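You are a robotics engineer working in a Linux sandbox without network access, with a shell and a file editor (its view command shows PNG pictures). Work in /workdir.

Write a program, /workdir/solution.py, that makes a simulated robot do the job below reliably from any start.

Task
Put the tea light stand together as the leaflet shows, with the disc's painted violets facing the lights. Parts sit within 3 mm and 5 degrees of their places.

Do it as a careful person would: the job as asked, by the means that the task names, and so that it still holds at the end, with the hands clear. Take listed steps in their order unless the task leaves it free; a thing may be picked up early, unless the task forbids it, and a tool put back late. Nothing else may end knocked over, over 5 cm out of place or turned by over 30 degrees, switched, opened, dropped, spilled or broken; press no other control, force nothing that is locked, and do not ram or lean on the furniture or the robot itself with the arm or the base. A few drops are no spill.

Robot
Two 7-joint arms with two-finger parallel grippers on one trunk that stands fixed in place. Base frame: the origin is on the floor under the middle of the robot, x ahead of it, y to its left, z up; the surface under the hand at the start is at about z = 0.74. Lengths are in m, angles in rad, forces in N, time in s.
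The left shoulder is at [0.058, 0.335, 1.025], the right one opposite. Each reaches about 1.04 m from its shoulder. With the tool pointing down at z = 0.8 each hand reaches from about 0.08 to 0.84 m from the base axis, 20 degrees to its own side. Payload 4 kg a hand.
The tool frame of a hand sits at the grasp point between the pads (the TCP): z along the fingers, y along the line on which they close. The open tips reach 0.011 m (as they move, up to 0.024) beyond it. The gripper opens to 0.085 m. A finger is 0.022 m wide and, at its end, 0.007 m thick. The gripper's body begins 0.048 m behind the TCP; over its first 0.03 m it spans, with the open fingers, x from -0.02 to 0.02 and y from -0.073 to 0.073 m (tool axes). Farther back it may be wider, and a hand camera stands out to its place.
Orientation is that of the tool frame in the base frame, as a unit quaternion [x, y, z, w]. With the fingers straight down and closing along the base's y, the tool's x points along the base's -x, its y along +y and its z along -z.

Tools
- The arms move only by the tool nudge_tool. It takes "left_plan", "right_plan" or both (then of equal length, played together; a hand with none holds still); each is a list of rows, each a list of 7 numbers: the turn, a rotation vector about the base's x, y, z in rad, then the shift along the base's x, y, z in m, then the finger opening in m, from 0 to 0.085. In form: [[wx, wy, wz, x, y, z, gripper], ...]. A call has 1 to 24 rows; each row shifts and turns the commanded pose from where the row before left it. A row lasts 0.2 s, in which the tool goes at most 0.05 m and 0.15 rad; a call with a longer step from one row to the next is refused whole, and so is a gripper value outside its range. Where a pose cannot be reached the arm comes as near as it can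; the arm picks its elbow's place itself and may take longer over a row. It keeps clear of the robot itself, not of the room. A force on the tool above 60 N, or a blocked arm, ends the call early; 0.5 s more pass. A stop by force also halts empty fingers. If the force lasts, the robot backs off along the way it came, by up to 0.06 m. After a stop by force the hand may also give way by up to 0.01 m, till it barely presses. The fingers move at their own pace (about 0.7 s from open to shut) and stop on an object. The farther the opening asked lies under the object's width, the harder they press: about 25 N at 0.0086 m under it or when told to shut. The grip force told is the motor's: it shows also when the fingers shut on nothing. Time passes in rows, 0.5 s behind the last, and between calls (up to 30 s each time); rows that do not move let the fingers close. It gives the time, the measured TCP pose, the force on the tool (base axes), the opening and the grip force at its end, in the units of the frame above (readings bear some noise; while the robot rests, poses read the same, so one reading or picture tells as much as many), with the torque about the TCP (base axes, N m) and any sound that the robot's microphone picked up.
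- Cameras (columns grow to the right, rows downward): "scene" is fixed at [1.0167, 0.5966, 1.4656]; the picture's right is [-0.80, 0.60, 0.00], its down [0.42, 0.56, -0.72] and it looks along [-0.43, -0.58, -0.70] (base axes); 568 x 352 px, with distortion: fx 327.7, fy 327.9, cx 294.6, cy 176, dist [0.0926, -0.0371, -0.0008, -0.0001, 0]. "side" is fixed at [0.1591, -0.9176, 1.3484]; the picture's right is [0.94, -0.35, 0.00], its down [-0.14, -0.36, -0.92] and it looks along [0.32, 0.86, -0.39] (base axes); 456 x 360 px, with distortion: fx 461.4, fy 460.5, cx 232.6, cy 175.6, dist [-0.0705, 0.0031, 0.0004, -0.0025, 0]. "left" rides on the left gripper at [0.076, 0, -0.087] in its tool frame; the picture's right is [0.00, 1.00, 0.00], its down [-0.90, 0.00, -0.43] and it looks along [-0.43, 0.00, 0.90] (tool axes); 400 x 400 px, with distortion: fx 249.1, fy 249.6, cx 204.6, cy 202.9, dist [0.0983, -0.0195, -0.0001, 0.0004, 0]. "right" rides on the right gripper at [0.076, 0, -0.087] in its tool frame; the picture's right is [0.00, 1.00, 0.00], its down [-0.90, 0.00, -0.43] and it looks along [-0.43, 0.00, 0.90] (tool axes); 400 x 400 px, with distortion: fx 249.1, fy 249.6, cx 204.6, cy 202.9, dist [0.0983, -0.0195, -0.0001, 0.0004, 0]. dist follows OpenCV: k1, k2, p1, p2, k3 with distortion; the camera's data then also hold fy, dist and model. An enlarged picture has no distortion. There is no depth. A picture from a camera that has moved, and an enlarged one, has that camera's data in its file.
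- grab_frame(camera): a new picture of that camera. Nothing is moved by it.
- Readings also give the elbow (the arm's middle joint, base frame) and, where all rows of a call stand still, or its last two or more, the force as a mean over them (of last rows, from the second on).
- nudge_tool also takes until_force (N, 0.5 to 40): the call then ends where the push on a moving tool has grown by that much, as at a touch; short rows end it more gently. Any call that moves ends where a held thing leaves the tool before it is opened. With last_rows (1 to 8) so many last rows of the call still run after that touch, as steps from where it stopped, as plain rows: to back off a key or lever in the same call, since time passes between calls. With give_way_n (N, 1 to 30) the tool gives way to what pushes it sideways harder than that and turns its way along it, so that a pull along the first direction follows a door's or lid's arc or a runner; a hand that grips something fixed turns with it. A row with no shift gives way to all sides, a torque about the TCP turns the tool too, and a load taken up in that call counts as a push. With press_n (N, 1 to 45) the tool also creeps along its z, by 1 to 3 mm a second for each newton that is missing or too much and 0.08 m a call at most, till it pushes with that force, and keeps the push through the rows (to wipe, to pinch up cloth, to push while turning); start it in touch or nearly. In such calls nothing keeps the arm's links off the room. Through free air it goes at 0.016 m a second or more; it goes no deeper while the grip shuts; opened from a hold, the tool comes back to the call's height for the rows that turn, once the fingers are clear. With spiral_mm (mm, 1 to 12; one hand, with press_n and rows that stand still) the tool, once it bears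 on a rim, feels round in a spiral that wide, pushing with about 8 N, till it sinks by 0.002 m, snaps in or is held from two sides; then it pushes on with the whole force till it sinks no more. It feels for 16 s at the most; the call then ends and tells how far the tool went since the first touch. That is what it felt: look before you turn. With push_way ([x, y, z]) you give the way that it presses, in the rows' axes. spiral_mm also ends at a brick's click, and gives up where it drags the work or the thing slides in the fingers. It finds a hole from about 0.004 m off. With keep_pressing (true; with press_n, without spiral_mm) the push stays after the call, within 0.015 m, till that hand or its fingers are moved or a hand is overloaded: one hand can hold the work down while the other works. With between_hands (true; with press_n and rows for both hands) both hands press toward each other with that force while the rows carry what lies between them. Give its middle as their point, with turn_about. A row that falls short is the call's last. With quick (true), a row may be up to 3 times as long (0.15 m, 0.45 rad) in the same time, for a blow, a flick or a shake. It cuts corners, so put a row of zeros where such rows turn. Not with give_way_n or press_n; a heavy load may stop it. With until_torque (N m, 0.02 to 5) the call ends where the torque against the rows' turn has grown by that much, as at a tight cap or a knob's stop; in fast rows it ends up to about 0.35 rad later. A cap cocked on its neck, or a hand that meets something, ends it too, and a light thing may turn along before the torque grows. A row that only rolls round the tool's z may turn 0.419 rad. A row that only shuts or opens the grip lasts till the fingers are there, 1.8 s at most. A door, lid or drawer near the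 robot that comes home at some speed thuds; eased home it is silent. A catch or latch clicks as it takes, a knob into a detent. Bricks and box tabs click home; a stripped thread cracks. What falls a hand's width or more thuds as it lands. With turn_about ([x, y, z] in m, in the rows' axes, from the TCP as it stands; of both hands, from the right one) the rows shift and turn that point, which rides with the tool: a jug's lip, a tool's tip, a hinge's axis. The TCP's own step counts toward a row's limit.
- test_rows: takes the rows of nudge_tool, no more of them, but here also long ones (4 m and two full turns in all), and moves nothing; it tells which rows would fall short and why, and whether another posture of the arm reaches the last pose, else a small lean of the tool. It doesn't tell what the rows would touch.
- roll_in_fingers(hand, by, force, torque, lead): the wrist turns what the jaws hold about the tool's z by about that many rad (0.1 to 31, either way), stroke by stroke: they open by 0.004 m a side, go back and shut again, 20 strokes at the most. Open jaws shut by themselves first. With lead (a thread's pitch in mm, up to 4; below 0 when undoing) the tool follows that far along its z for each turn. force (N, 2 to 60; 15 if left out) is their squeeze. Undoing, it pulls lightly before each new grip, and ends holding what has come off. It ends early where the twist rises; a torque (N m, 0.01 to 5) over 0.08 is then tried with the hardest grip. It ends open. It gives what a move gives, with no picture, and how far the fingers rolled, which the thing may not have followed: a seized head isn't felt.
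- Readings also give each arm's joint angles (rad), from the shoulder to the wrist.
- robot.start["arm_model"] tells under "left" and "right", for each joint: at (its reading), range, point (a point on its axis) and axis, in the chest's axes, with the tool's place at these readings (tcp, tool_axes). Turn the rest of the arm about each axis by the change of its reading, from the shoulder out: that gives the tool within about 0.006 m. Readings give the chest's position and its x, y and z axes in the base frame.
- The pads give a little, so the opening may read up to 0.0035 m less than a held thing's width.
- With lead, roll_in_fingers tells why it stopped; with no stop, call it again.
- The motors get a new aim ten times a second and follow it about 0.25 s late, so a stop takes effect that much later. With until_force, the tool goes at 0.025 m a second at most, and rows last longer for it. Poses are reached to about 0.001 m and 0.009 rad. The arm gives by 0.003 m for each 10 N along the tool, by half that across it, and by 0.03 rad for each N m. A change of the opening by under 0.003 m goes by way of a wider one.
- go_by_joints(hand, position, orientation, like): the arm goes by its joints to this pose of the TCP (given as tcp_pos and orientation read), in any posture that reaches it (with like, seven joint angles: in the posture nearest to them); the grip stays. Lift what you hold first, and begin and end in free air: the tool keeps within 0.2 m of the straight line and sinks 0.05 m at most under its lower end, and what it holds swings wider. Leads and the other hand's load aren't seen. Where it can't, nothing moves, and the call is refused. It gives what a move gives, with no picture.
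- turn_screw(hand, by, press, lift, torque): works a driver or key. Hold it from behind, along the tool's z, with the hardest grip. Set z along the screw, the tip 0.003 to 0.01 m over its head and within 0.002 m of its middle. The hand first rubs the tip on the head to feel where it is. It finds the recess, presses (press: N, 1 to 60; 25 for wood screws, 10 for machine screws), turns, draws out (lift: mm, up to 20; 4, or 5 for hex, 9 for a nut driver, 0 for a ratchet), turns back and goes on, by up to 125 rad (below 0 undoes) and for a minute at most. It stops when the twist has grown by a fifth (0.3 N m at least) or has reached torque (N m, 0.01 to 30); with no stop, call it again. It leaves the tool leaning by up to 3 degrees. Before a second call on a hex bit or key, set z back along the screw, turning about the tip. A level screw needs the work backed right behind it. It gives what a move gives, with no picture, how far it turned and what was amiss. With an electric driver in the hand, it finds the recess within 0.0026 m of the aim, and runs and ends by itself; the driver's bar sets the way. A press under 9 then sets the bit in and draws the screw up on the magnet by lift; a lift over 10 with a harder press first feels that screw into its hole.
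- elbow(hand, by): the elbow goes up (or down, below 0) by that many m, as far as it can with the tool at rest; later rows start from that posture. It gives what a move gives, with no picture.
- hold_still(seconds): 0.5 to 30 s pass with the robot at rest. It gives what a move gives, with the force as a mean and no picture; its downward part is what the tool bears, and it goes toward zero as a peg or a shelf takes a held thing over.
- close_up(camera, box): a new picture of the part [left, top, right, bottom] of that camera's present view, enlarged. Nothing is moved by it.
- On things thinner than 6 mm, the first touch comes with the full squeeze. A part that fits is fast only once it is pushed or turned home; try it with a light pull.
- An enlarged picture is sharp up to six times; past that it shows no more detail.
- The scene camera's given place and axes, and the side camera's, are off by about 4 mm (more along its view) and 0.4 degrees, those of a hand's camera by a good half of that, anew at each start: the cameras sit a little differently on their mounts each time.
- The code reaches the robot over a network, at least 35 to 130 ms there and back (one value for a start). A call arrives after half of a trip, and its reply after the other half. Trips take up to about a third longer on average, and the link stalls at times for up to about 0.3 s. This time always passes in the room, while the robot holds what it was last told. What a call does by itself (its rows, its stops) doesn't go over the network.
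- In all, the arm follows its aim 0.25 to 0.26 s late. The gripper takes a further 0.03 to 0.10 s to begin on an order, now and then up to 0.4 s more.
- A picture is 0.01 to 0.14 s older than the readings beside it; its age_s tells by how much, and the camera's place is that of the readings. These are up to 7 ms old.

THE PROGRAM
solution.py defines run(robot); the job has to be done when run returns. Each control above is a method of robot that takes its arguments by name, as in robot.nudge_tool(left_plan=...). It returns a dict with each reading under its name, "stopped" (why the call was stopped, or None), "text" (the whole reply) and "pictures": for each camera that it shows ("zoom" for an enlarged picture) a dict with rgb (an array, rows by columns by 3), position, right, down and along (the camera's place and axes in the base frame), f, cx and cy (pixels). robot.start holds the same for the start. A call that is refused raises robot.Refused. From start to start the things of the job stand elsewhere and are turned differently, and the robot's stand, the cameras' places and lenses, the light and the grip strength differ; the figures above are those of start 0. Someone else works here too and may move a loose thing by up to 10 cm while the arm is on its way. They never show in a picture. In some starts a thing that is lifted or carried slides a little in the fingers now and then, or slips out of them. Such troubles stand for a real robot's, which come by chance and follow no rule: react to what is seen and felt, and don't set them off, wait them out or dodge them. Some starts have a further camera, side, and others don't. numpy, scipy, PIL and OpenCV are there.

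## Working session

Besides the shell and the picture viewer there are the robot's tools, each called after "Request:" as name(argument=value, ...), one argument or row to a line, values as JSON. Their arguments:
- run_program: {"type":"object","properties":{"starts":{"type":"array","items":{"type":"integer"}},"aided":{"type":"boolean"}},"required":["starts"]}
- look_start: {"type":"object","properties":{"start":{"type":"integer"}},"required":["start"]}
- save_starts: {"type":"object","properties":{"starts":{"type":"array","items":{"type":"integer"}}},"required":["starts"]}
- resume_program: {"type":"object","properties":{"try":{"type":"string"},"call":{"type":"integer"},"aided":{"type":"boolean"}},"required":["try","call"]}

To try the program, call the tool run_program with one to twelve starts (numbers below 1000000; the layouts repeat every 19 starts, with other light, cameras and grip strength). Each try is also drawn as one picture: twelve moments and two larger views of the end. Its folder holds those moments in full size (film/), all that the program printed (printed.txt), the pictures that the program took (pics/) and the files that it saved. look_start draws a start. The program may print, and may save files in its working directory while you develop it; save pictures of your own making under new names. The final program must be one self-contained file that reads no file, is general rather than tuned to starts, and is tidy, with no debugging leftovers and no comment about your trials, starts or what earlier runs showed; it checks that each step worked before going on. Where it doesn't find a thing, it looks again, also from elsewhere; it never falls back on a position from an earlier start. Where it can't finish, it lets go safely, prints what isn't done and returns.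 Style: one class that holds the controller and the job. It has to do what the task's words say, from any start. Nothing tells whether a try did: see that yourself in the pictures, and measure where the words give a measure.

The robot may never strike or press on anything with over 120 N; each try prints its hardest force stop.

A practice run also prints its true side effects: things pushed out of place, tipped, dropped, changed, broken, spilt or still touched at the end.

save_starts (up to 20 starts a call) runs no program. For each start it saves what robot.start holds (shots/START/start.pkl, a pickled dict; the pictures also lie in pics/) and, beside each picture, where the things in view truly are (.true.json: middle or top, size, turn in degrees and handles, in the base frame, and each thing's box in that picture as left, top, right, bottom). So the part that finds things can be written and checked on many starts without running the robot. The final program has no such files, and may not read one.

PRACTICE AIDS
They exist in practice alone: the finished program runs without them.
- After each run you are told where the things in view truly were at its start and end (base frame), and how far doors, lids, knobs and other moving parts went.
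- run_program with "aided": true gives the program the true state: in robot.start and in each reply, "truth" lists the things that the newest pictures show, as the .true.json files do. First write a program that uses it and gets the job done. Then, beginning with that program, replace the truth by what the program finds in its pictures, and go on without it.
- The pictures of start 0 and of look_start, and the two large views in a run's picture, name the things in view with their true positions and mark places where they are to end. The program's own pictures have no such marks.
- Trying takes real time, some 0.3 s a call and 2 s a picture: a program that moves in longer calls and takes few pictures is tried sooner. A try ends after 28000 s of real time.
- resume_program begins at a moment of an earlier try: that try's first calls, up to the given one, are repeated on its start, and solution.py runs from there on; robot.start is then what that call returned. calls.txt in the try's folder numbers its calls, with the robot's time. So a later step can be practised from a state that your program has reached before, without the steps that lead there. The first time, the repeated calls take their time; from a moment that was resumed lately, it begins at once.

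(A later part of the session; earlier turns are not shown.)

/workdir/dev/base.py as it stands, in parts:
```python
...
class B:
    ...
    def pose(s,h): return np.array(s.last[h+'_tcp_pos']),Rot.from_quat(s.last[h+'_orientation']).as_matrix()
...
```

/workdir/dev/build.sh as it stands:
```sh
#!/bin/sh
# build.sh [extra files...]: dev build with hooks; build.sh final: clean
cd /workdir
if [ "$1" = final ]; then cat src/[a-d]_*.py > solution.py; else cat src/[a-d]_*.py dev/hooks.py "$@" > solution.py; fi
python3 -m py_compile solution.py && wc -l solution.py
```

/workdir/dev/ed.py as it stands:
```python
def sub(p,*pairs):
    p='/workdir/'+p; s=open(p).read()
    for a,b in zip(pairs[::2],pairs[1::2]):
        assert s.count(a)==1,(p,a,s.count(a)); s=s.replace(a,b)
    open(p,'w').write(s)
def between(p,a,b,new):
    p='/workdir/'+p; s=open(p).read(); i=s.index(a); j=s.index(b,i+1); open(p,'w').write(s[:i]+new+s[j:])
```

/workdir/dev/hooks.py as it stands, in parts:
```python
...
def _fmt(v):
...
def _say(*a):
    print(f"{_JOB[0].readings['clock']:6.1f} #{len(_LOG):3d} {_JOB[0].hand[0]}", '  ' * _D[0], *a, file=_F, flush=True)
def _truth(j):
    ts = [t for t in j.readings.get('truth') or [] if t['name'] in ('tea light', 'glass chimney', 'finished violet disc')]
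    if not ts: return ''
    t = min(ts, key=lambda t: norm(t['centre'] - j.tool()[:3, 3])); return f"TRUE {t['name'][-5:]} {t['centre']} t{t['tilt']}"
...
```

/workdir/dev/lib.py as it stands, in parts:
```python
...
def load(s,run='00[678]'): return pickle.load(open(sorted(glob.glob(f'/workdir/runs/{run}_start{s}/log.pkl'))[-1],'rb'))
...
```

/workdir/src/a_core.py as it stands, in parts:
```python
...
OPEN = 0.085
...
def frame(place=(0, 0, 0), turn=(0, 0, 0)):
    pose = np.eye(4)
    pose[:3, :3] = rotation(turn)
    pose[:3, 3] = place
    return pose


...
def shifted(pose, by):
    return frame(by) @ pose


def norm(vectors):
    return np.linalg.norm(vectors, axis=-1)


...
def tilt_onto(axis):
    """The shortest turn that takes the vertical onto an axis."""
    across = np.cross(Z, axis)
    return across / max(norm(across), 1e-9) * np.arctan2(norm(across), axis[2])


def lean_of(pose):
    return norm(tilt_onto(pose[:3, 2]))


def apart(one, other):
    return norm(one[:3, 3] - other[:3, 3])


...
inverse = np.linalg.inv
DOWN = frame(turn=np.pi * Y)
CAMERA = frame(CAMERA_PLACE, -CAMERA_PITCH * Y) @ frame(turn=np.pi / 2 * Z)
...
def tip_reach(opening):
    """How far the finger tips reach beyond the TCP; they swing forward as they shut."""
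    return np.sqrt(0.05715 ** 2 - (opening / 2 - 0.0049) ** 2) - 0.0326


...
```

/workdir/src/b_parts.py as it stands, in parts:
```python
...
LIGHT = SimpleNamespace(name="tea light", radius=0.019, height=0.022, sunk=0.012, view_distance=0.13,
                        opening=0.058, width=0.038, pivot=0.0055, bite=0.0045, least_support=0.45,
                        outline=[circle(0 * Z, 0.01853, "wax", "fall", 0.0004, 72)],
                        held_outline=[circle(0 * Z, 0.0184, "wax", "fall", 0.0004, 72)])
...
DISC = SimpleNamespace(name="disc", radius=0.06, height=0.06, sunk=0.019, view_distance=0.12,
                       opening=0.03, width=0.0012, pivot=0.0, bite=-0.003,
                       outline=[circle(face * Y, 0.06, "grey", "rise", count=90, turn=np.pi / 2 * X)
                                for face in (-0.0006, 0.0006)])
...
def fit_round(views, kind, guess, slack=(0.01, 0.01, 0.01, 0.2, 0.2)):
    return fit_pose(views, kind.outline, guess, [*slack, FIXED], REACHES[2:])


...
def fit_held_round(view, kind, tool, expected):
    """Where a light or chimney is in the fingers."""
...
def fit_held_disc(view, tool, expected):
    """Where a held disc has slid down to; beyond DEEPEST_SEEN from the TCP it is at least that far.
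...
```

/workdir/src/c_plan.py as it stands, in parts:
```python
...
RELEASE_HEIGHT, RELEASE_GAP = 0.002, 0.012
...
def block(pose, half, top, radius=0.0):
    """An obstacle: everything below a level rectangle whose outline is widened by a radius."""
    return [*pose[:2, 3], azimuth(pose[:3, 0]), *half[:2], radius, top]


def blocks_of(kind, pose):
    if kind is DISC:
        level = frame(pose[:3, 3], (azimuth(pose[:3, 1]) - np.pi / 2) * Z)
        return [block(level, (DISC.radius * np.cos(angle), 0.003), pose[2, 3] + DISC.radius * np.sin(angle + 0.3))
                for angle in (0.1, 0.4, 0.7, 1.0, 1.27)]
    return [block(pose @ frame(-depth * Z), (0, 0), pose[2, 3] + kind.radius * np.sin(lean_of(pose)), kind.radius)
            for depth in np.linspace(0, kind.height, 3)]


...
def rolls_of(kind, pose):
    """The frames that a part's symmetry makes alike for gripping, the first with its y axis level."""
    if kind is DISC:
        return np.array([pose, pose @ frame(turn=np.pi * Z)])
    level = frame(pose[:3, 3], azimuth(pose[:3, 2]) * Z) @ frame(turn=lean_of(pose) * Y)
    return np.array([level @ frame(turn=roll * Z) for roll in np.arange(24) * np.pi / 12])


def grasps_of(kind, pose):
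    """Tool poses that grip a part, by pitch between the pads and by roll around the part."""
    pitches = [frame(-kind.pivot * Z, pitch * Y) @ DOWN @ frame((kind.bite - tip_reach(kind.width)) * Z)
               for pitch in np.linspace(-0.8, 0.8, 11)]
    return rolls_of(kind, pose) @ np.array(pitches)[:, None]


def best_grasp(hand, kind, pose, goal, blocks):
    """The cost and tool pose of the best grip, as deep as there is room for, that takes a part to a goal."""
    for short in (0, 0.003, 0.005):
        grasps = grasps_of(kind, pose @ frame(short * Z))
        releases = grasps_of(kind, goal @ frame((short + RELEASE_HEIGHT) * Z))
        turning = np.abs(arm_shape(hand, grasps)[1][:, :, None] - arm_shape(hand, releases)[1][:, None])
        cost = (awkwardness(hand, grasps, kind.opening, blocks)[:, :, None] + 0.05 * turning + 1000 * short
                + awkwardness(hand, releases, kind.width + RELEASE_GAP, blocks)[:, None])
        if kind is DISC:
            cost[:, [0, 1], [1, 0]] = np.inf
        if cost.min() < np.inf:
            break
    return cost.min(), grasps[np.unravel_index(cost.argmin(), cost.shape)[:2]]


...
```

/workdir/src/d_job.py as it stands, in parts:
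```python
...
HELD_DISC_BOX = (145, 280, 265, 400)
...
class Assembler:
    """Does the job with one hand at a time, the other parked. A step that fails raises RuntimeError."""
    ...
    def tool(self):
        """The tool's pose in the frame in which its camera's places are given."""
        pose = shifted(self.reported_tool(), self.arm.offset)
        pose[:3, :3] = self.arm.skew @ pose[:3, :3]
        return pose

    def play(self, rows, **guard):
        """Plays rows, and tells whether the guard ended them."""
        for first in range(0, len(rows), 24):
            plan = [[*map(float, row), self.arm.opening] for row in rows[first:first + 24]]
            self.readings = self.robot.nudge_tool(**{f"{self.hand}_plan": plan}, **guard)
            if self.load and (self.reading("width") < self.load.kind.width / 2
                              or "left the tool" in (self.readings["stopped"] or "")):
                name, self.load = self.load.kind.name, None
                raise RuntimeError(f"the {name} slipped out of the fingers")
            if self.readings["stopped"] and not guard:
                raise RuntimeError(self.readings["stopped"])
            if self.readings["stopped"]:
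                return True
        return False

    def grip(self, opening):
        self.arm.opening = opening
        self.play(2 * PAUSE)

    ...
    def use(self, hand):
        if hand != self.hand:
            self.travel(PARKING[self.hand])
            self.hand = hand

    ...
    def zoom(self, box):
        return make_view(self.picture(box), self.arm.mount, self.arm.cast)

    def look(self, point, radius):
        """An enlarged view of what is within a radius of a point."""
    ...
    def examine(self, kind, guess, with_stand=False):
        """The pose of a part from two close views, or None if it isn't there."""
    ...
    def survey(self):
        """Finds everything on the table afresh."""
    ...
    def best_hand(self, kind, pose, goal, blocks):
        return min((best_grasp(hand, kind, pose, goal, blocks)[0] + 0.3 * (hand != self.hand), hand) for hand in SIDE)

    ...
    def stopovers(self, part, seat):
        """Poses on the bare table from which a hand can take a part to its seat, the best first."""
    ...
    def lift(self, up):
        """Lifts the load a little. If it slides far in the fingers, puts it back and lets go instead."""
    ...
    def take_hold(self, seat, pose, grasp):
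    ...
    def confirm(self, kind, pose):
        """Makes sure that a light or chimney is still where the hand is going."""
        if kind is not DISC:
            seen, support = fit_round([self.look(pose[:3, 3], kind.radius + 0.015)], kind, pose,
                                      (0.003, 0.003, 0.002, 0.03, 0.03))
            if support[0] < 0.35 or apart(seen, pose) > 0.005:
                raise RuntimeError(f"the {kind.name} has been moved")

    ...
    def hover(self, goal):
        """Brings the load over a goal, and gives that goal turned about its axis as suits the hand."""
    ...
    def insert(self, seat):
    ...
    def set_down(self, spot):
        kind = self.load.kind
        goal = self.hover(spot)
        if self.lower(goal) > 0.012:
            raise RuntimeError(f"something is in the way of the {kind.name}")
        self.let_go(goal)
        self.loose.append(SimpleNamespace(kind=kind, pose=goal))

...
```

View /workdir/runs/019_start211/film.png

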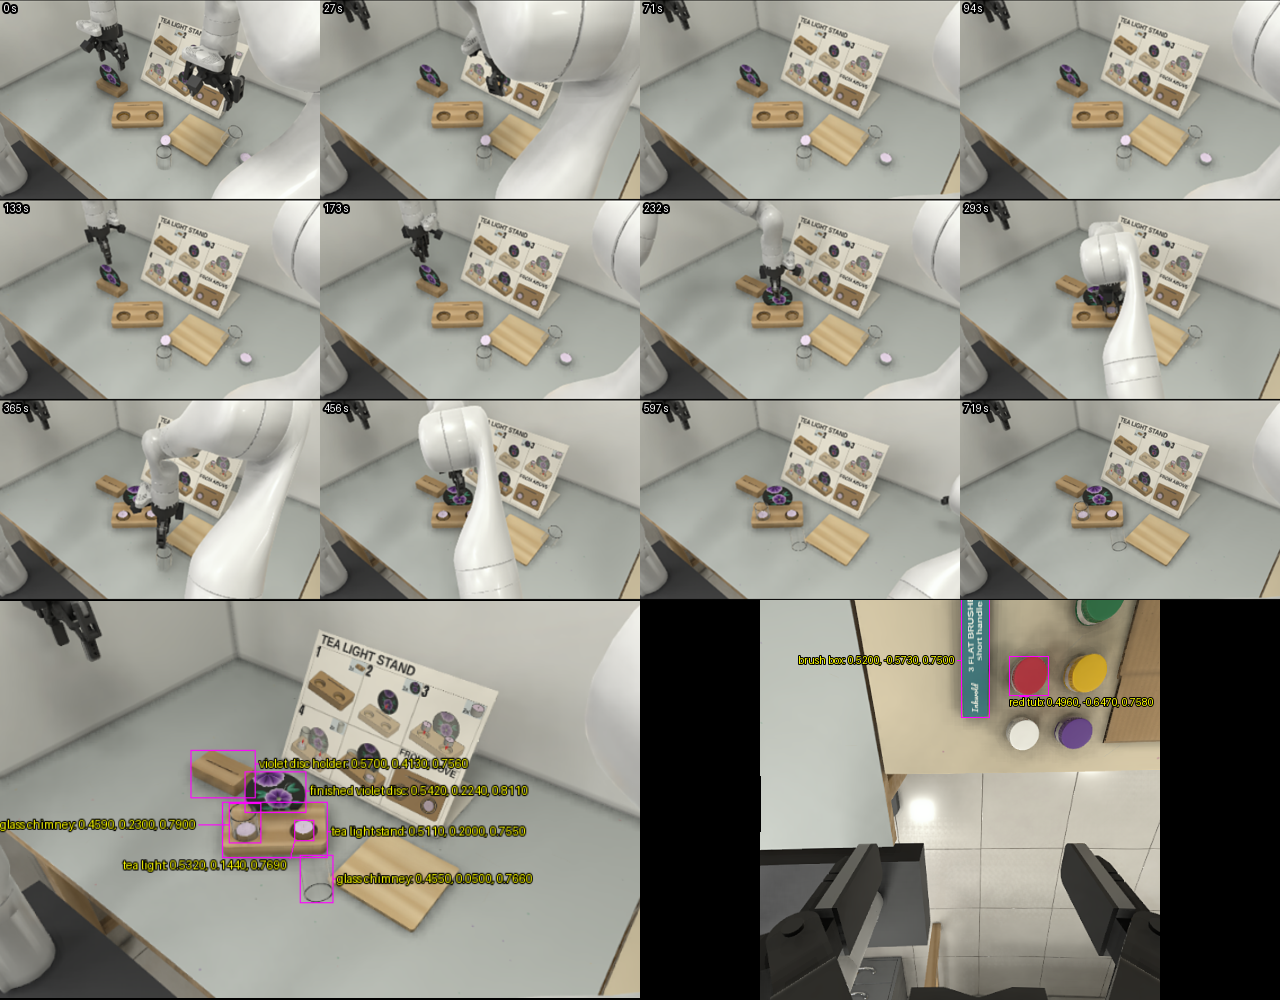

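```bash
cd /workdir && for f in $(grep -l "slipped" runs/*/trace.txt); do echo "== $f"; grep -B5 -m1 "slipped" $f | grep -v 'deliver\|insert ' | cut -c1-240; grep -A14 -m1 "slipped" $f | grep "find_rounds" | cut -c1-220 | head -2; done; grep -l "slipped\|left the tool" runs/*/printed.txt
```

```text
== runs/015_start190/trace.txt
 188.9 # 64 r    measure_load  -> None <[ 649.7 -156.6  809.6] y89.6 t[-1.  0.]> w 0.0381 F [0.5, 0.1, -0.7] in <[-2.3  0.3 12.3] y89.8 t[ 0.2 18.3]> TRUE light [0.65, -0.156, 0.786] t18
 188.9 # 64 r      hover  <[604.1 146.9 780.8] y-139.6 t[ 0. -0.]>
 192.1 # 64 r        travel <[598.1 147.7 841.8] y169.8 t[ -3.1 -18.1]> miss 282.6 strain 0.00 twist 2.01 q [0.33, 0.82, -0.39, 1.23, 0.41, 1.08, 1.3]
 192.1 # 64 r        !! hover RuntimeError('the tea light slipped out of the fingers')
== runs/017_start203/trace.txt
 355.8 #100 r    measure_load  -> None <[ 803.3 -159.5  804.4] y2.5 t[  0.9 -18.5]> w 0.0376 F [1.2, 0.7, -0.4] in <[ 0.7  0.  13.2] y2.7 t[  0.  -18.5]> TRUE light [0.809, -0.159, 0.78] t0
 355.8 #100 r      hover  <[467.6 236.7 781.1] y-159.7 t[ 0. -0.]>
 359.6 #100 r        travel <[462.8 237.1 843.5] y-4.5 t[ -1.5 -18.4]> miss 276.1 strain 0.00 twist -1.29 q [0.83, 0.91, 0.41, 1.18, -0.18, 0.84, -0.52]
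 359.6 #100 r        !! hover RuntimeError('the tea light slipped out of the fingers')
== runs/019_start211/trace.txt
 377.1 #101 r      hover  <[530.7 144.3 824.1] y-50.4 t[-0.  0.]>
 377.1 #101 r        carry [[400, -17, 823], [422, 9, 824], [443, 36, 830], [465, 63, 836], [487, 90, 853], [509, 117, 863], [531, 144, 863]]
 381.0 #101 r        STOP stopped in row 9 (right hand): the held thing left the tool; the commanded pose is now the measured one <[529.6 144.8 863.3] y22.3 t[-0.3  0.3]> 0.0001 TRUE light [0.532, 0.144, 0.769] t0 position: [-0.0, 0.0001, 1
 381.0 #101 r        travel <[531.2 144.4 855.7] y22.1 t[0.2 0.1]> miss 8.7 strain 0.18 twist -0.40 q [0.79, 1.04, 0.02, 0.75, -0.01, 1.36, -0.39]
 381.0 #101 r        !! hover RuntimeError('the chimney slipped out of the fingers')
runs/015_start190/printed.txt
runs/017_start203/printed.txt
runs/019_start211/printed.txt
```

```bash
cd /workdir && cat dev/t37.py dev/t29.py dev/x1.py | head -80; python3 dev/t37.py 019_start211 '[0.455,0.05,0.766]'
```

```text
import sys
__name__='x'; exec(open('/workdir/dev/t29.py').read())
n,L=next(logs(sys.argv[1])); c=np.array(eval(sys.argv[2])); ims=[]
for S in surveys(L)[2:4]:
    for p in S:
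        v=V(p)
        if views_of([v],c,.01):
            u,s=project(v,c); ims.append(cv2.getRectSubPix(p['rgb'][:,:,::-1],(int(.1*s),)*2,tuple(map(float,u)))); t=tr(p,'tea light',c)
print(t); out(ims[:12],6,240)
import sys
exec(open('/workdir/dev/lib.py').read())
def surveys(L):
    S=[p for p in L if p['tag']=='sweep' and p['box'][1]<100]
    return [S[i:i+24] for i in range(0,len(S)-23,24)]
if __name__=='__main__':
  for n,L in logs(sys.argv[1]):
    T=[t for t in things(L) if 'leaflet' in t['name']]
    print(n,*[apply(inverse(find_leaflet([V(p) for p in S],.74)),T[0]['centre'])[:2]*1e3 for S in surveys(L)[:3]])

METHODS = {'A': [], 'B': [0.002], 'C': [0.005, 0.002], 'D': [0.0031]}
def _check(self, seat):
    goal = self.stand @ seat.pose; res = {k: [] for k in METHODS}; ws = {}
    grasp = best_grasp(self.hand, DISC, goal, goal, self.blocks(seat))[1]
    self.travel(shifted(grasp, 0.08 * Z), 0.03)
    self.creep([shifted(grasp, .04 * Z), grasp], 0.005, 4)
    for k in list(METHODS) * 9:
        self.grip(0.0)
        self.load = SimpleNamespace(kind=DISC, in_hand=inverse(grasp) @ goal)
        z = self.tool()[2, 3]
        self.step_to(shifted(self.tool(), 0.003 * Z), 0.003)
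        self.hold_plumb(goal, z + 0.0005)
        self.load = None
        ws[k] = []
        for o in METHODS[k]:
            self.grip(o); ws[k].append(self.reading('width'))
        self.grip(0.03)
        self.robot.hold_still(seconds=2)
        t = [t for t in self.robot.close_up(camera=self.hand, box=[150, 50, 250, 150])['truth'] if 'disc' in t['name'] and 'holder' not in t['name']]
        res[k].append(t[0]['tilt'] - 90 if t else None)
        self.step_to(grasp, 0.003)
    for k in res: print(k, res[k], ws[k])
    self.step_to(shifted(self.tool(), 0.08 * Z), 0.01)
    self.setbacks = 99
Assembler.check = _check
{'name': 'tea light', 'centre': [0.532, 0.144, 0.769], 'size': [0.038, 0.038, 0.022], 'yaw': 31.0, 'tilt': 0, 'foot_top_z': [0.758, 0.78]}
```

View /workdir/dev/a.png

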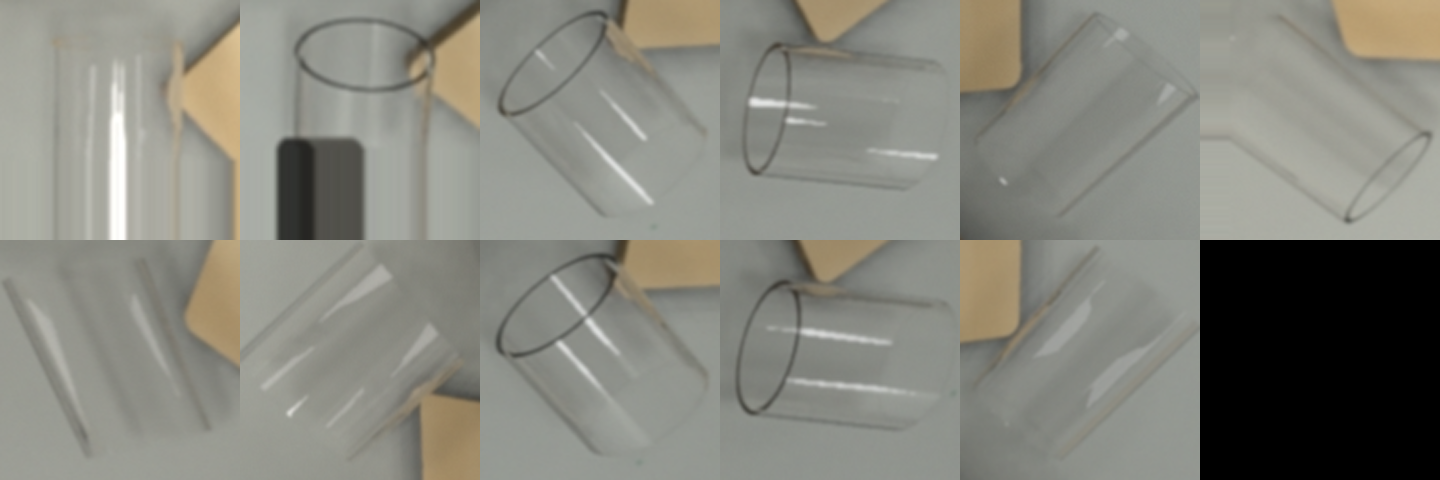

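```bash
cd /workdir && cp -r src dev/src_019
cat > /tmp/e.py <<'E'
import sys; sys.path.insert(0,'/workdir/dev')
from ed import *
sub('src/a_core.py','''    return norm(tilt_onto(pose[:3, 2]))
''','''    return np.arccos(np.clip(pose[2, 2], -1, 1))


def facing(pose, camera):
    """The cosine between a pose's z axis and the way from there to a camera."""
    return pose[:3, 2] @ (camera - pose)[:3, 3] / apart(camera, pose)
''')
sub('src/c_plan.py','''    return [block(pose @ frame(-depth * Z), (0, 0), pose[2, 3] + kind.radius * np.sin(lean_of(pose)), kind.radius)
            for depth in np.linspace(0, kind.height, 3)]
''','''    top = pose[2, 3] + kind.radius * np.sin(lean_of(pose)) - kind.height * min(pose[2, 2], 0)
    return [block(pose @ frame(-depth * Z), (0, 0), top, kind.radius) for depth in np.linspace(0, kind.height, 3)]
''')
between('src/c_plan.py','def grasps_of','def best_grasp','''def grasps_of(kind, pose, short):
    """Tool poses that grip a part near the end that they come from, by pitch between the pads and by roll around it."""
    pitches = np.linspace(-np.pi, np.pi, 41)
    depths = kind.height / 2 - (kind.height / 2 - kind.pivot + short) * np.clip(1.5 * np.cos(pitches), -1, 1)
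    grasps = [frame(-depth * Z, pitch * Y) @ DOWN @ frame((kind.bite - tip_reach(kind.width)) * Z)
              for pitch, depth in zip(pitches, depths)]
    return rolls_of(kind, pose) @ np.array(grasps)[:, None]


''')
sub('src/c_plan.py','''        grasps = grasps_of(kind, pose @ frame(short * Z))
        releases = grasps_of(kind, goal @ frame((short + RELEASE_HEIGHT) * Z))
''','''        grasps, releases = grasps_of(kind, pose, short), grasps_of(kind, shifted(goal, RELEASE_HEIGHT * Z), short)
''')
sub('src/d_job.py','''        if kind is not DISC:
            seen, support = fit_round(''','''        if kind is not DISC and facing(pose, self.tool() @ CAMERA) > 0.3:
            seen, support = fit_round(''',
'''        load = self.load
        if load.kind is DISC:
            view = self.zoom(HELD_DISC_BOX)
            seen = fit_held_disc(view, self.tool(), self.tool() @ load.in_hand)
        else:
            view = self.look((self.tool() @ load.in_hand)[:3, 3] - 0.01 * Z, load.kind.radius + 0.02)
            seen = fit_held_round(view, load.kind, self.tool(), self.tool() @ load.in_hand)
        load.in_hand = inverse(self.tool()) @ seen
''','''        load = self.load
        if load.kind is DISC:
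            view = self.zoom(HELD_DISC_BOX)
            load.in_hand = inverse(self.tool()) @ fit_held_disc(view, self.tool(), self.tool() @ load.in_hand)
        elif facing(load.in_hand, CAMERA) > 0.15:
            view = self.look((self.tool() @ load.in_hand)[:3, 3] - 0.01 * Z, load.kind.radius + 0.02)
            load.in_hand = inverse(self.tool()) @ fit_held_round(view, load.kind, self.tool(), self.tool() @ load.in_hand)
''')
E
cat dev/ed.py; python3 /tmp/e.py; grep -n "def best_grasp" -B12 src/c_plan.py | head -30
cat > dev/x2.py <<'E'

def _lying(self, kind, spot, yaw):
    return frame([*spot[:2, 3], self.table + kind.radius], yaw * Z) @ frame(kind.height / 2 * X, np.pi / 2 * Y)
def _carry(self, part, goals, look=True, drop=0):
    blocks = self.blocks(part)
    for goal in goals:
        cost, hand = self.best_hand(part.kind, part.pose, goal, blocks)
        if cost < 6: break
    else:
        print('no way', part.kind.name); return False
    self.use(hand)
    if look: part.pose = self.examine(part.kind, part.pose)
    cost, grasp = best_grasp(hand, part.kind, part.pose, goal, blocks)
    self.take_hold(SimpleNamespace(kind=part.kind), part.pose, grasp)
    self.lift(Z)
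    self.loose = [p for p in self.loose if p is not part]
    if drop:
        self.hover(goal); self.load = None; self.grip(OPEN)
    else:
        self.set_down(goal)
    _say('LAID', _fmt(goal), np.round(goal[:3, 2], 2).tolist(), _truth(self))
    return True
def _run(self):
    self.survey()
    rng = np.random.default_rng(int(self.stand[0, 3] * 1e6))
    def spots(part):
        s = list(self.stopovers(part, self.seats[1 if part.kind is LIGHT else 3]))[:14]
        return [s[i] for i in rng.permutation(len(s))][:6]
    def lyings(part): return (_lying(self, part.kind, s, y) for s in spots(part) for y in rng.uniform(0, 6.28, 5))
    def one(n, part):
        if n == 3:
            return _carry(self, part, (shifted(_lying(self, part.kind, self.stand @ frame([rng.uniform(-.08, .08), -.02, 0]), y), .012 * Z) for y in rng.uniform(0, 6.28, 12)), drop=1)
        if _carry(self, part, lyings(part)) and n == 1:
            part = self.loose[-1]
            _carry(self, part, (s @ frame(-part.kind.height * Z, np.pi * Y) for s in spots(part)), look=False)
    for n, part in enumerate([p for p in self.loose if p.kind is not DISC]):
        try: one(n, part)
        except Exception as e:
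            print('exp', repr(e)[:100])
            if self.load: self.load = None; self.grip(OPEN)
    self.surveys = 0
    self.survey()
Assembler.run = _run
E
dev/build.sh dev/x2.py
```

```text
def sub(p,*pairs):
    p='/workdir/'+p; s=open(p).read()
    for a,b in zip(pairs[::2],pairs[1::2]):
        assert s.count(a)==1,(p,a,s.count(a)); s=s.replace(a,b)
    open(p,'w').write(s)
def between(p,a,b,new):
    p='/workdir/'+p; s=open(p).read(); i=s.index(a); j=s.index(b,i+1); open(p,'w').write(s[:i]+new+s[j:])
91-    return np.array([level @ frame(turn=roll * Z) for roll in np.arange(24) * np.pi / 12])
92-
93-
94-def grasps_of(kind, pose, short):
95-    """Tool poses that grip a part near the end that they come from, by pitch between the pads and by roll around it."""
96-    pitches = np.linspace(-np.pi, np.pi, 41)
97-    depths = kind.height / 2 - (kind.height / 2 - kind.pivot + short) * np.clip(1.5 * np.cos(pitches), -1, 1)
98-    grasps = [frame(-depth * Z, pitch * Y) @ DOWN @ frame((kind.bite - tip_reach(kind.width)) * Z)
99-              for pitch, depth in zip(pitches, depths)]
100-    return rolls_of(kind, pose) @ np.array(grasps)[:, None]
101-
102-
103:def best_grasp(hand, kind, pose, goal, blocks):
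1547 solution.py
```

Request:
run_program(
  starts=[220,221,222,223],
  aided=true,
)

```text
start 220: the program ran to its end; ended at 238 s after 152 calls; force stops 0; side effects: none; picture: runs/020_start220/film.png
truly, at the start (base frame, m): tea light stand middle [0.559, 0.071, 0.755], turned -95.0 degrees; finished violet disc middle [0.526, 0.288, 0.81], turned -76.0 degrees; tea light middle [0.631, -0.104, 0.76], turned -42.0 degrees; glass chimney middle [0.397, 0.12, 0.772], turned 10.0 degrees; tea light middle [0.432, -0.017, 0.751], turned 166.0 degrees; glass chimney middle [0.581, -0.182, 0.781], turned 103.0 degrees; violet disc holder middle [0.529, 0.289, 0.756], turned -76.0 degrees; tea light board middle [0.563, -0.15, 0.744], turned -90.0 degrees; tea light leaflet middle [0.8, 0.145, 0.873], turned -96.0 degrees
truly, at the end (base frame, m): tea light stand middle [0.559, 0.071, 0.755], turned -95.0 degrees; finished violet disc middle [0.526, 0.288, 0.81], turned -76.0 degrees; tea light middle [0.64, 0.347, 0.759], turned -109.0 degrees; glass chimney middle [0.455, 0.19, 0.765], turned 112.0 degrees; tea light middle [0.593, 0.368, 0.759], turned -74.0 degrees; glass chimney middle [0.581, -0.182, 0.781], turned 103.0 degrees; tea light board middle [0.563, -0.15, 0.744], turned -90.0 degrees; brush box middle [0.52, -0.673, 0.75], turned 1.0 degrees; red tub middle [0.496, -0.746, 0.758], turned -87.0 degrees
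exp RuntimeError('stopped in row 22 (left hand): the arm was blocked (upper arm on something outside); t
no way chimney

start 221: the program ran to its end; ended at 226 s after 157 calls; force stops 0; side effects: none; picture: runs/020_start221/film.png
truly, at the start (base frame, m): tea light stand middle [0.597, 0.084, 0.755], turned -139.0 degrees; finished violet disc middle [0.636, 0.3, 0.81], turned -81.0 degrees; tea light middle [0.699, -0.281, 0.751], turned -72.0 degrees; glass chimney middle [0.618, -0.266, 0.777], turned -11.0 degrees; tea light middle [0.484, -0.122, 0.751], turned 169.0 degrees; glass chimney middle [0.789, -0.179, 0.772], turned 129.0 degrees; tea light board middle [0.663, -0.15, 0.744], turned -90.0 degrees; violet disc holder middle [0.638, 0.301, 0.756], turned -81.0 degrees
truly, at the end (base frame, m): tea light stand middle [0.597, 0.084, 0.755], turned -139.0 degrees; finished violet disc middle [0.636, 0.3, 0.81], turned -81.0 degrees; tea light middle [0.421, 0.176, 0.759], turned -160.0 degrees; glass chimney middle [0.518, 0.342, 0.766], turned -52.0 degrees; tea light middle [0.498, 0.195, 0.759], turned 172.0 degrees; glass chimney middle [0.789, -0.179, 0.772], turned 129.0 degrees; brush box middle [0.62, -0.673, 0.75], turned 1.0 degrees; tea light board middle [0.663, -0.15, 0.744], turned -90.0 degrees; red tub middle [0.596, -0.746, 0.758], turned -87.0 degrees
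no way tea light
no way chimney

start 222: the program ran to its end; ended at 284 s after 176 calls; force stops 0; side effects: none; picture: runs/020_start222/film.png
truly, at the start (base frame, m): tea light stand middle [0.527, 0.238, 0.755], turned -160.0 degrees; finished violet disc middle [0.58, 0.413, 0.81], turned -82.0 degrees; tea light middle [0.865, -0.135, 0.751], turned 161.0 degrees; glass chimney middle [0.442, 0.076, 0.772], turned 73.0 degrees; tea light middle [0.613, 0.003, 0.76], turned -179.0 degrees; glass chimney middle [0.48, -0.06, 0.772], turned 15.0 degrees; violet disc holder middle [0.582, 0.414, 0.756], turned -82.0 degrees; tea light board middle [0.613, -0.05, 0.744], turned -90.0 degrees; tea light leaflet middle [0.843, 0.198, 0.873], turned -98.0 degrees
truly, at the end (base frame, m): tea light stand middle [0.527, 0.238, 0.755], turned -160.0 degrees; finished violet disc middle [0.58, 0.413, 0.81], turned -82.0 degrees; tea light middle [0.744, 0.489, 0.751], turned -143.0 degrees; glass chimney middle [0.442, 0.076, 0.772], turned 73.0 degrees; tea light middle [0.431, 0.397, 0.759], turned -157.0 degrees; glass chimney middle [0.388, 0.465, 0.766], turned 21.0 degrees; red tub middle [0.546, -0.646, 0.758], turned -87.0 degrees; brush box middle [0.57, -0.573, 0.75], turned 1.0 degrees; tea light board middle [0.613, -0.05, 0.744], turned -90.0 degrees
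no way chimney

start 223: the program ran to its end; ended at 230 s after 155 calls; force stops 1, the hardest at 84 N; side effects: none; picture: runs/020_start223/film.png
truly, at the start (base frame, m): tea light stand middle [0.601, 0.164, 0.755], turned -87.0 degrees; finished violet disc middle [0.585, 0.362, 0.81], turned -87.0 degrees; tea light middle [0.457, 0.159, 0.751], turned 23.0 degrees; glass chimney middle [0.595, -0.044, 0.781], turned -101.0 degrees; tea light middle [0.616, -0.149, 0.76], turned -111.0 degrees; glass chimney middle [0.388, -0.079, 0.772], turned 82.0 degrees; violet disc holder middle [0.587, 0.362, 0.756], turned -87.0 degrees; tea light board middle [0.613, -0.1, 0.744], turned -90.0 degrees; tea light leaflet middle [0.827, 0.147, 0.873], turned -92.0 degrees
truly, at the end (base frame, m): tea light stand middle [0.601, 0.164, 0.755], turned -87.0 degrees; finished violet disc middle [0.585, 0.362, 0.81], turned -87.0 degrees; tea light middle [0.457, 0.159, 0.751], turned 23.0 degrees; glass chimney middle [0.595, -0.044, 0.781], turned -101.0 degrees; tea light middle [0.432, 0.438, 0.759], turned 171.0 degrees; glass chimney middle [0.431, 0.033, 0.766], turned -117.0 degrees; brush box middle [0.57, -0.623, 0.75], turned 1.0 degrees; red tub middle [0.546, -0.697, 0.758], turned -87.0 degrees; tea light board middle [0.613, -0.1, 0.744], turned -90.0 degrees
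exp RuntimeError('stopped in row 8 (left hand): the force on the tool passed its limit at 84 N (the read
no way chimney
```

```bash
cd /workdir && for s in 220 223; do echo == $s; grep -B7 -A1 -m1 'STOP' runs/020_start$s/trace.txt | cut -c1-400; done; grep -h LAID runs/020*/trace.txt | cut -c1-200
```

```text
== 220
 128.2 # 37 l    creep  (<[414.3 -41.8 788. ] y-123.6 t[ 37.5 -24.9]> <[423.9 -27.5 770.8] y-123.6 t[ 37.5 -24.9]>) 0.0050 4 -> False <[424.5 -27.4 770.7] y-123.5 t[ 37.3 -24.8]> w 0.0584 F [0.4, -0.9, 0.6] in  TRUE light [0.432, -0.017, 0.751] t0
 129.7 # 37 l    grip  0.0000 -> None <[424.2 -27.9 771.4] y-124.1 t[ 37.2 -25.1]> w 0.0377 F [0.1, 0.2, 0.2] in  TRUE light [0.432, -0.018, 0.752] t0
 129.7 # 37 l  take_hold -> None <[424.2 -27.9 771.4] y-124.1 t[ 37.2 -25.1]> w 0.0377 F [0.1, 0.2, 0.2] in <[-3.6 -0.  15. ] y-115.2 t[ 0.  44.9]> TRUE light [0.432, -0.018, 0.752] t0
 131.2 # 37 l  measure_load  -> None <[424.1 -27.5 800.9] y-124.1 t[ 37.2 -25.1]> w 0.0377 F [-0.3, 1.0, -0.7] in <[-3.6 -0.  15. ] y-115.2 t[ 0.  44.9]> TRUE light [0.432, -0.018, 0.781] t0
 131.2 # 37 l  set_down  <[598.1 433.3 759. ] y122.3 t[-76.1 -48. ]>
 131.2 # 37 l    hover  <[598.1 433.3 759. ] y122.3 t[-76.1 -48. ]>
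 131.2 # 37 l      carry [[424, -27, 806], [492, 50, 841], [550, 128, 845], [590, 207, 878], [607, 285, 871], [607, 363, 849], [596, 441, 821]]
 138.3 # 37 l      STOP stopped in row 22 (left hand): the arm was blocked (upper arm on something outside); the commanded pose is now the measured one <[608.1 373.4 855.8] y-63.9 t[-33.2 -17.3]> 0.0377 TRUE light [0.617, 0.357, 0.841] t82  1.0]] hardest press of base, trunk or arm so far: 127 N stops so far: 1 stopped in row 22 (left hand): the arm was blocked (upper arm on something outside); th
 138.3 # 37 l      travel <[596.  441.5 821.8] y-46.6 t[-43.1 -16.7]> miss 104.3 strain 0.03 twist -2.07 q [-0.95, 1.01, -0.97, 1.6, 0.2, 0.7, 1.31]
== 223
 109.1 # 35 l      grip  0.0500 -> None <[429.  416.7 772.4] y-100.7 t[46.6 -6.6]> w 0.0505 F [0.8, 0.0, 0.1] in  TRUE light [0.432, 0.438, 0.759] t90
 110.5 # 35 l    let_go -> None <[427.7 416.9 805. ] y-100.7 t[46.5 -6.6]> w 0.0505 F [-0.6, 0.2, -0.4] in  TRUE light [0.432, 0.438, 0.759] t90
 110.5 # 35 l  LAID <[430.2 425.2 759. ] y-99.5 t[ 88.8 -14.9]> [-0.17, -0.99, 0.0] TRUE light [0.432, 0.438, 0.759] t90
 119.9 # 35 l  travel <[471.9 162.6 892. ] y45.2 t[-2.3  6.6]> miss 1.4 strain 0.00 twist 1.08 q [0.48, 0.55, 0.22, 1.65, -0.21, 1.06, -0.96]
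 125.0 # 36 l  travel <[471.9 162.6 892. ] y-119.8 t[-2.3  6.6]> miss 3.4 strain 0.00 twist -1.80 q [-0.01, 0.62, -0.55, 1.62, 0.26, 1.07, 1.5]
 125.0 # 37 l  measure_round (v v) tea light <[456.9 157.5 763. ] y-0.1 t[-2.3  6.6]> -> <[457.  157.6 762.7] y-0.0 t[-0.  0.]> 0.1s
 125.0 # 37 l  take_hold  tea light <[457.  157.6 762.7] y-0.0 t[-0.  0.]> <[457.  157.6 722.9] y11.8 t[0. 0.]>
 131.6 # 37 l    STOP stopped in row 8 (left hand): the force on the tool passed its limit at 84 N (the readings are from after the stop); the commanded pose is now the measured one <[457.1 152.7 758.8] y11.8 t[1.4 0.3]> 0.0586 TRUE light [0.457, 0.159, 0.751] t0 0]] stops so far: 1, the hardest at 84 N stopped in row 8 (left hand): the force on the tool passed its limit at 84 N (the readings are 
 131.6 # 37 l    travel <[457.  157.6 702.5] y11.8 t[0. 0.]> miss 368.3 strain 3.94 twist -0.62 q [0.52, 0.73, 0.13, 1.89, -0.13, 0.55, -0.52]
 106.6 # 35 l  LAID <[629.6 355.5 759. ] y161.6 t[-28.4 -85.4]> [-0.95, 0.32, 0.0] TRUE light [0.641, 0.352, 0.759] t90
 190.5 # 44 r  LAID <[425.8 177.9 766. ] y-158.1 t[ 33.6 -83.5]> [-0.93, -0.37, 0.0] TRUE imney [0.455, 0.19, 0.765] t90
 100.0 # 30 r  LAID <[431.6 167.6 759. ] y-70.7 t[84.9 29.8]> [0.33, -0.94, 0.0] TRUE light [0.421, 0.176, 0.759] t90
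 142.6 # 37 l  LAID <[501.4 204.9 759. ] y82.7 t[-89.3  11.5]> [0.13, 0.99, 0.0] TRUE light [0.498, 0.195, 0.759] t90
 185.2 # 44 l  LAID <[490.2 324.2 766. ] y-142.5 t[ 54.7 -71.4]> [-0.79, -0.61, 0.0] TRUE imney [0.518, 0.342, 0.766] t90
 108.7 # 30 r  LAID <[434.4 387.9 759. ] y-66.7 t[82.7 35.6]> [0.4, -0.92, 0.0] TRUE light [0.431, 0.397, 0.759] t90
 150.0 # 37 r  LAID <[638.4 109.3 759. ] y-77.4 t[87.8 19.6]> [0.22, -0.98, 0.0] TRUE light [0.636, 0.12, 0.759] t90
 188.2 # 37 l  LAID <[742. 490. 740.] y180.0 t[ 0. -0.]> [0.0, 0.0, -1.0] TRUE light [0.744, 0.489, 0.751] t180
 236.2 # 44 l  LAID <[376.  494.2 766. ] y111.7 t[-83.6 -33.2]> [-0.37, 0.93, 0.0] TRUE imney [0.388, 0.465, 0.766] t90
 110.5 # 35 l  LAID <[430.2 425.2 759. ] y-99.5 t[ 88.8 -14.9]> [-0.17, -0.99, 0.0] TRUE light [0.432, 0.438, 0.759] t90
 180.4 # 44 l  LAID <[403.   48.7 766. ] y153.1 t[-40.8 -80.2]> [-0.89, 0.45, 0.0] TRUE imney [0.431, 0.033, 0.766] t90
```

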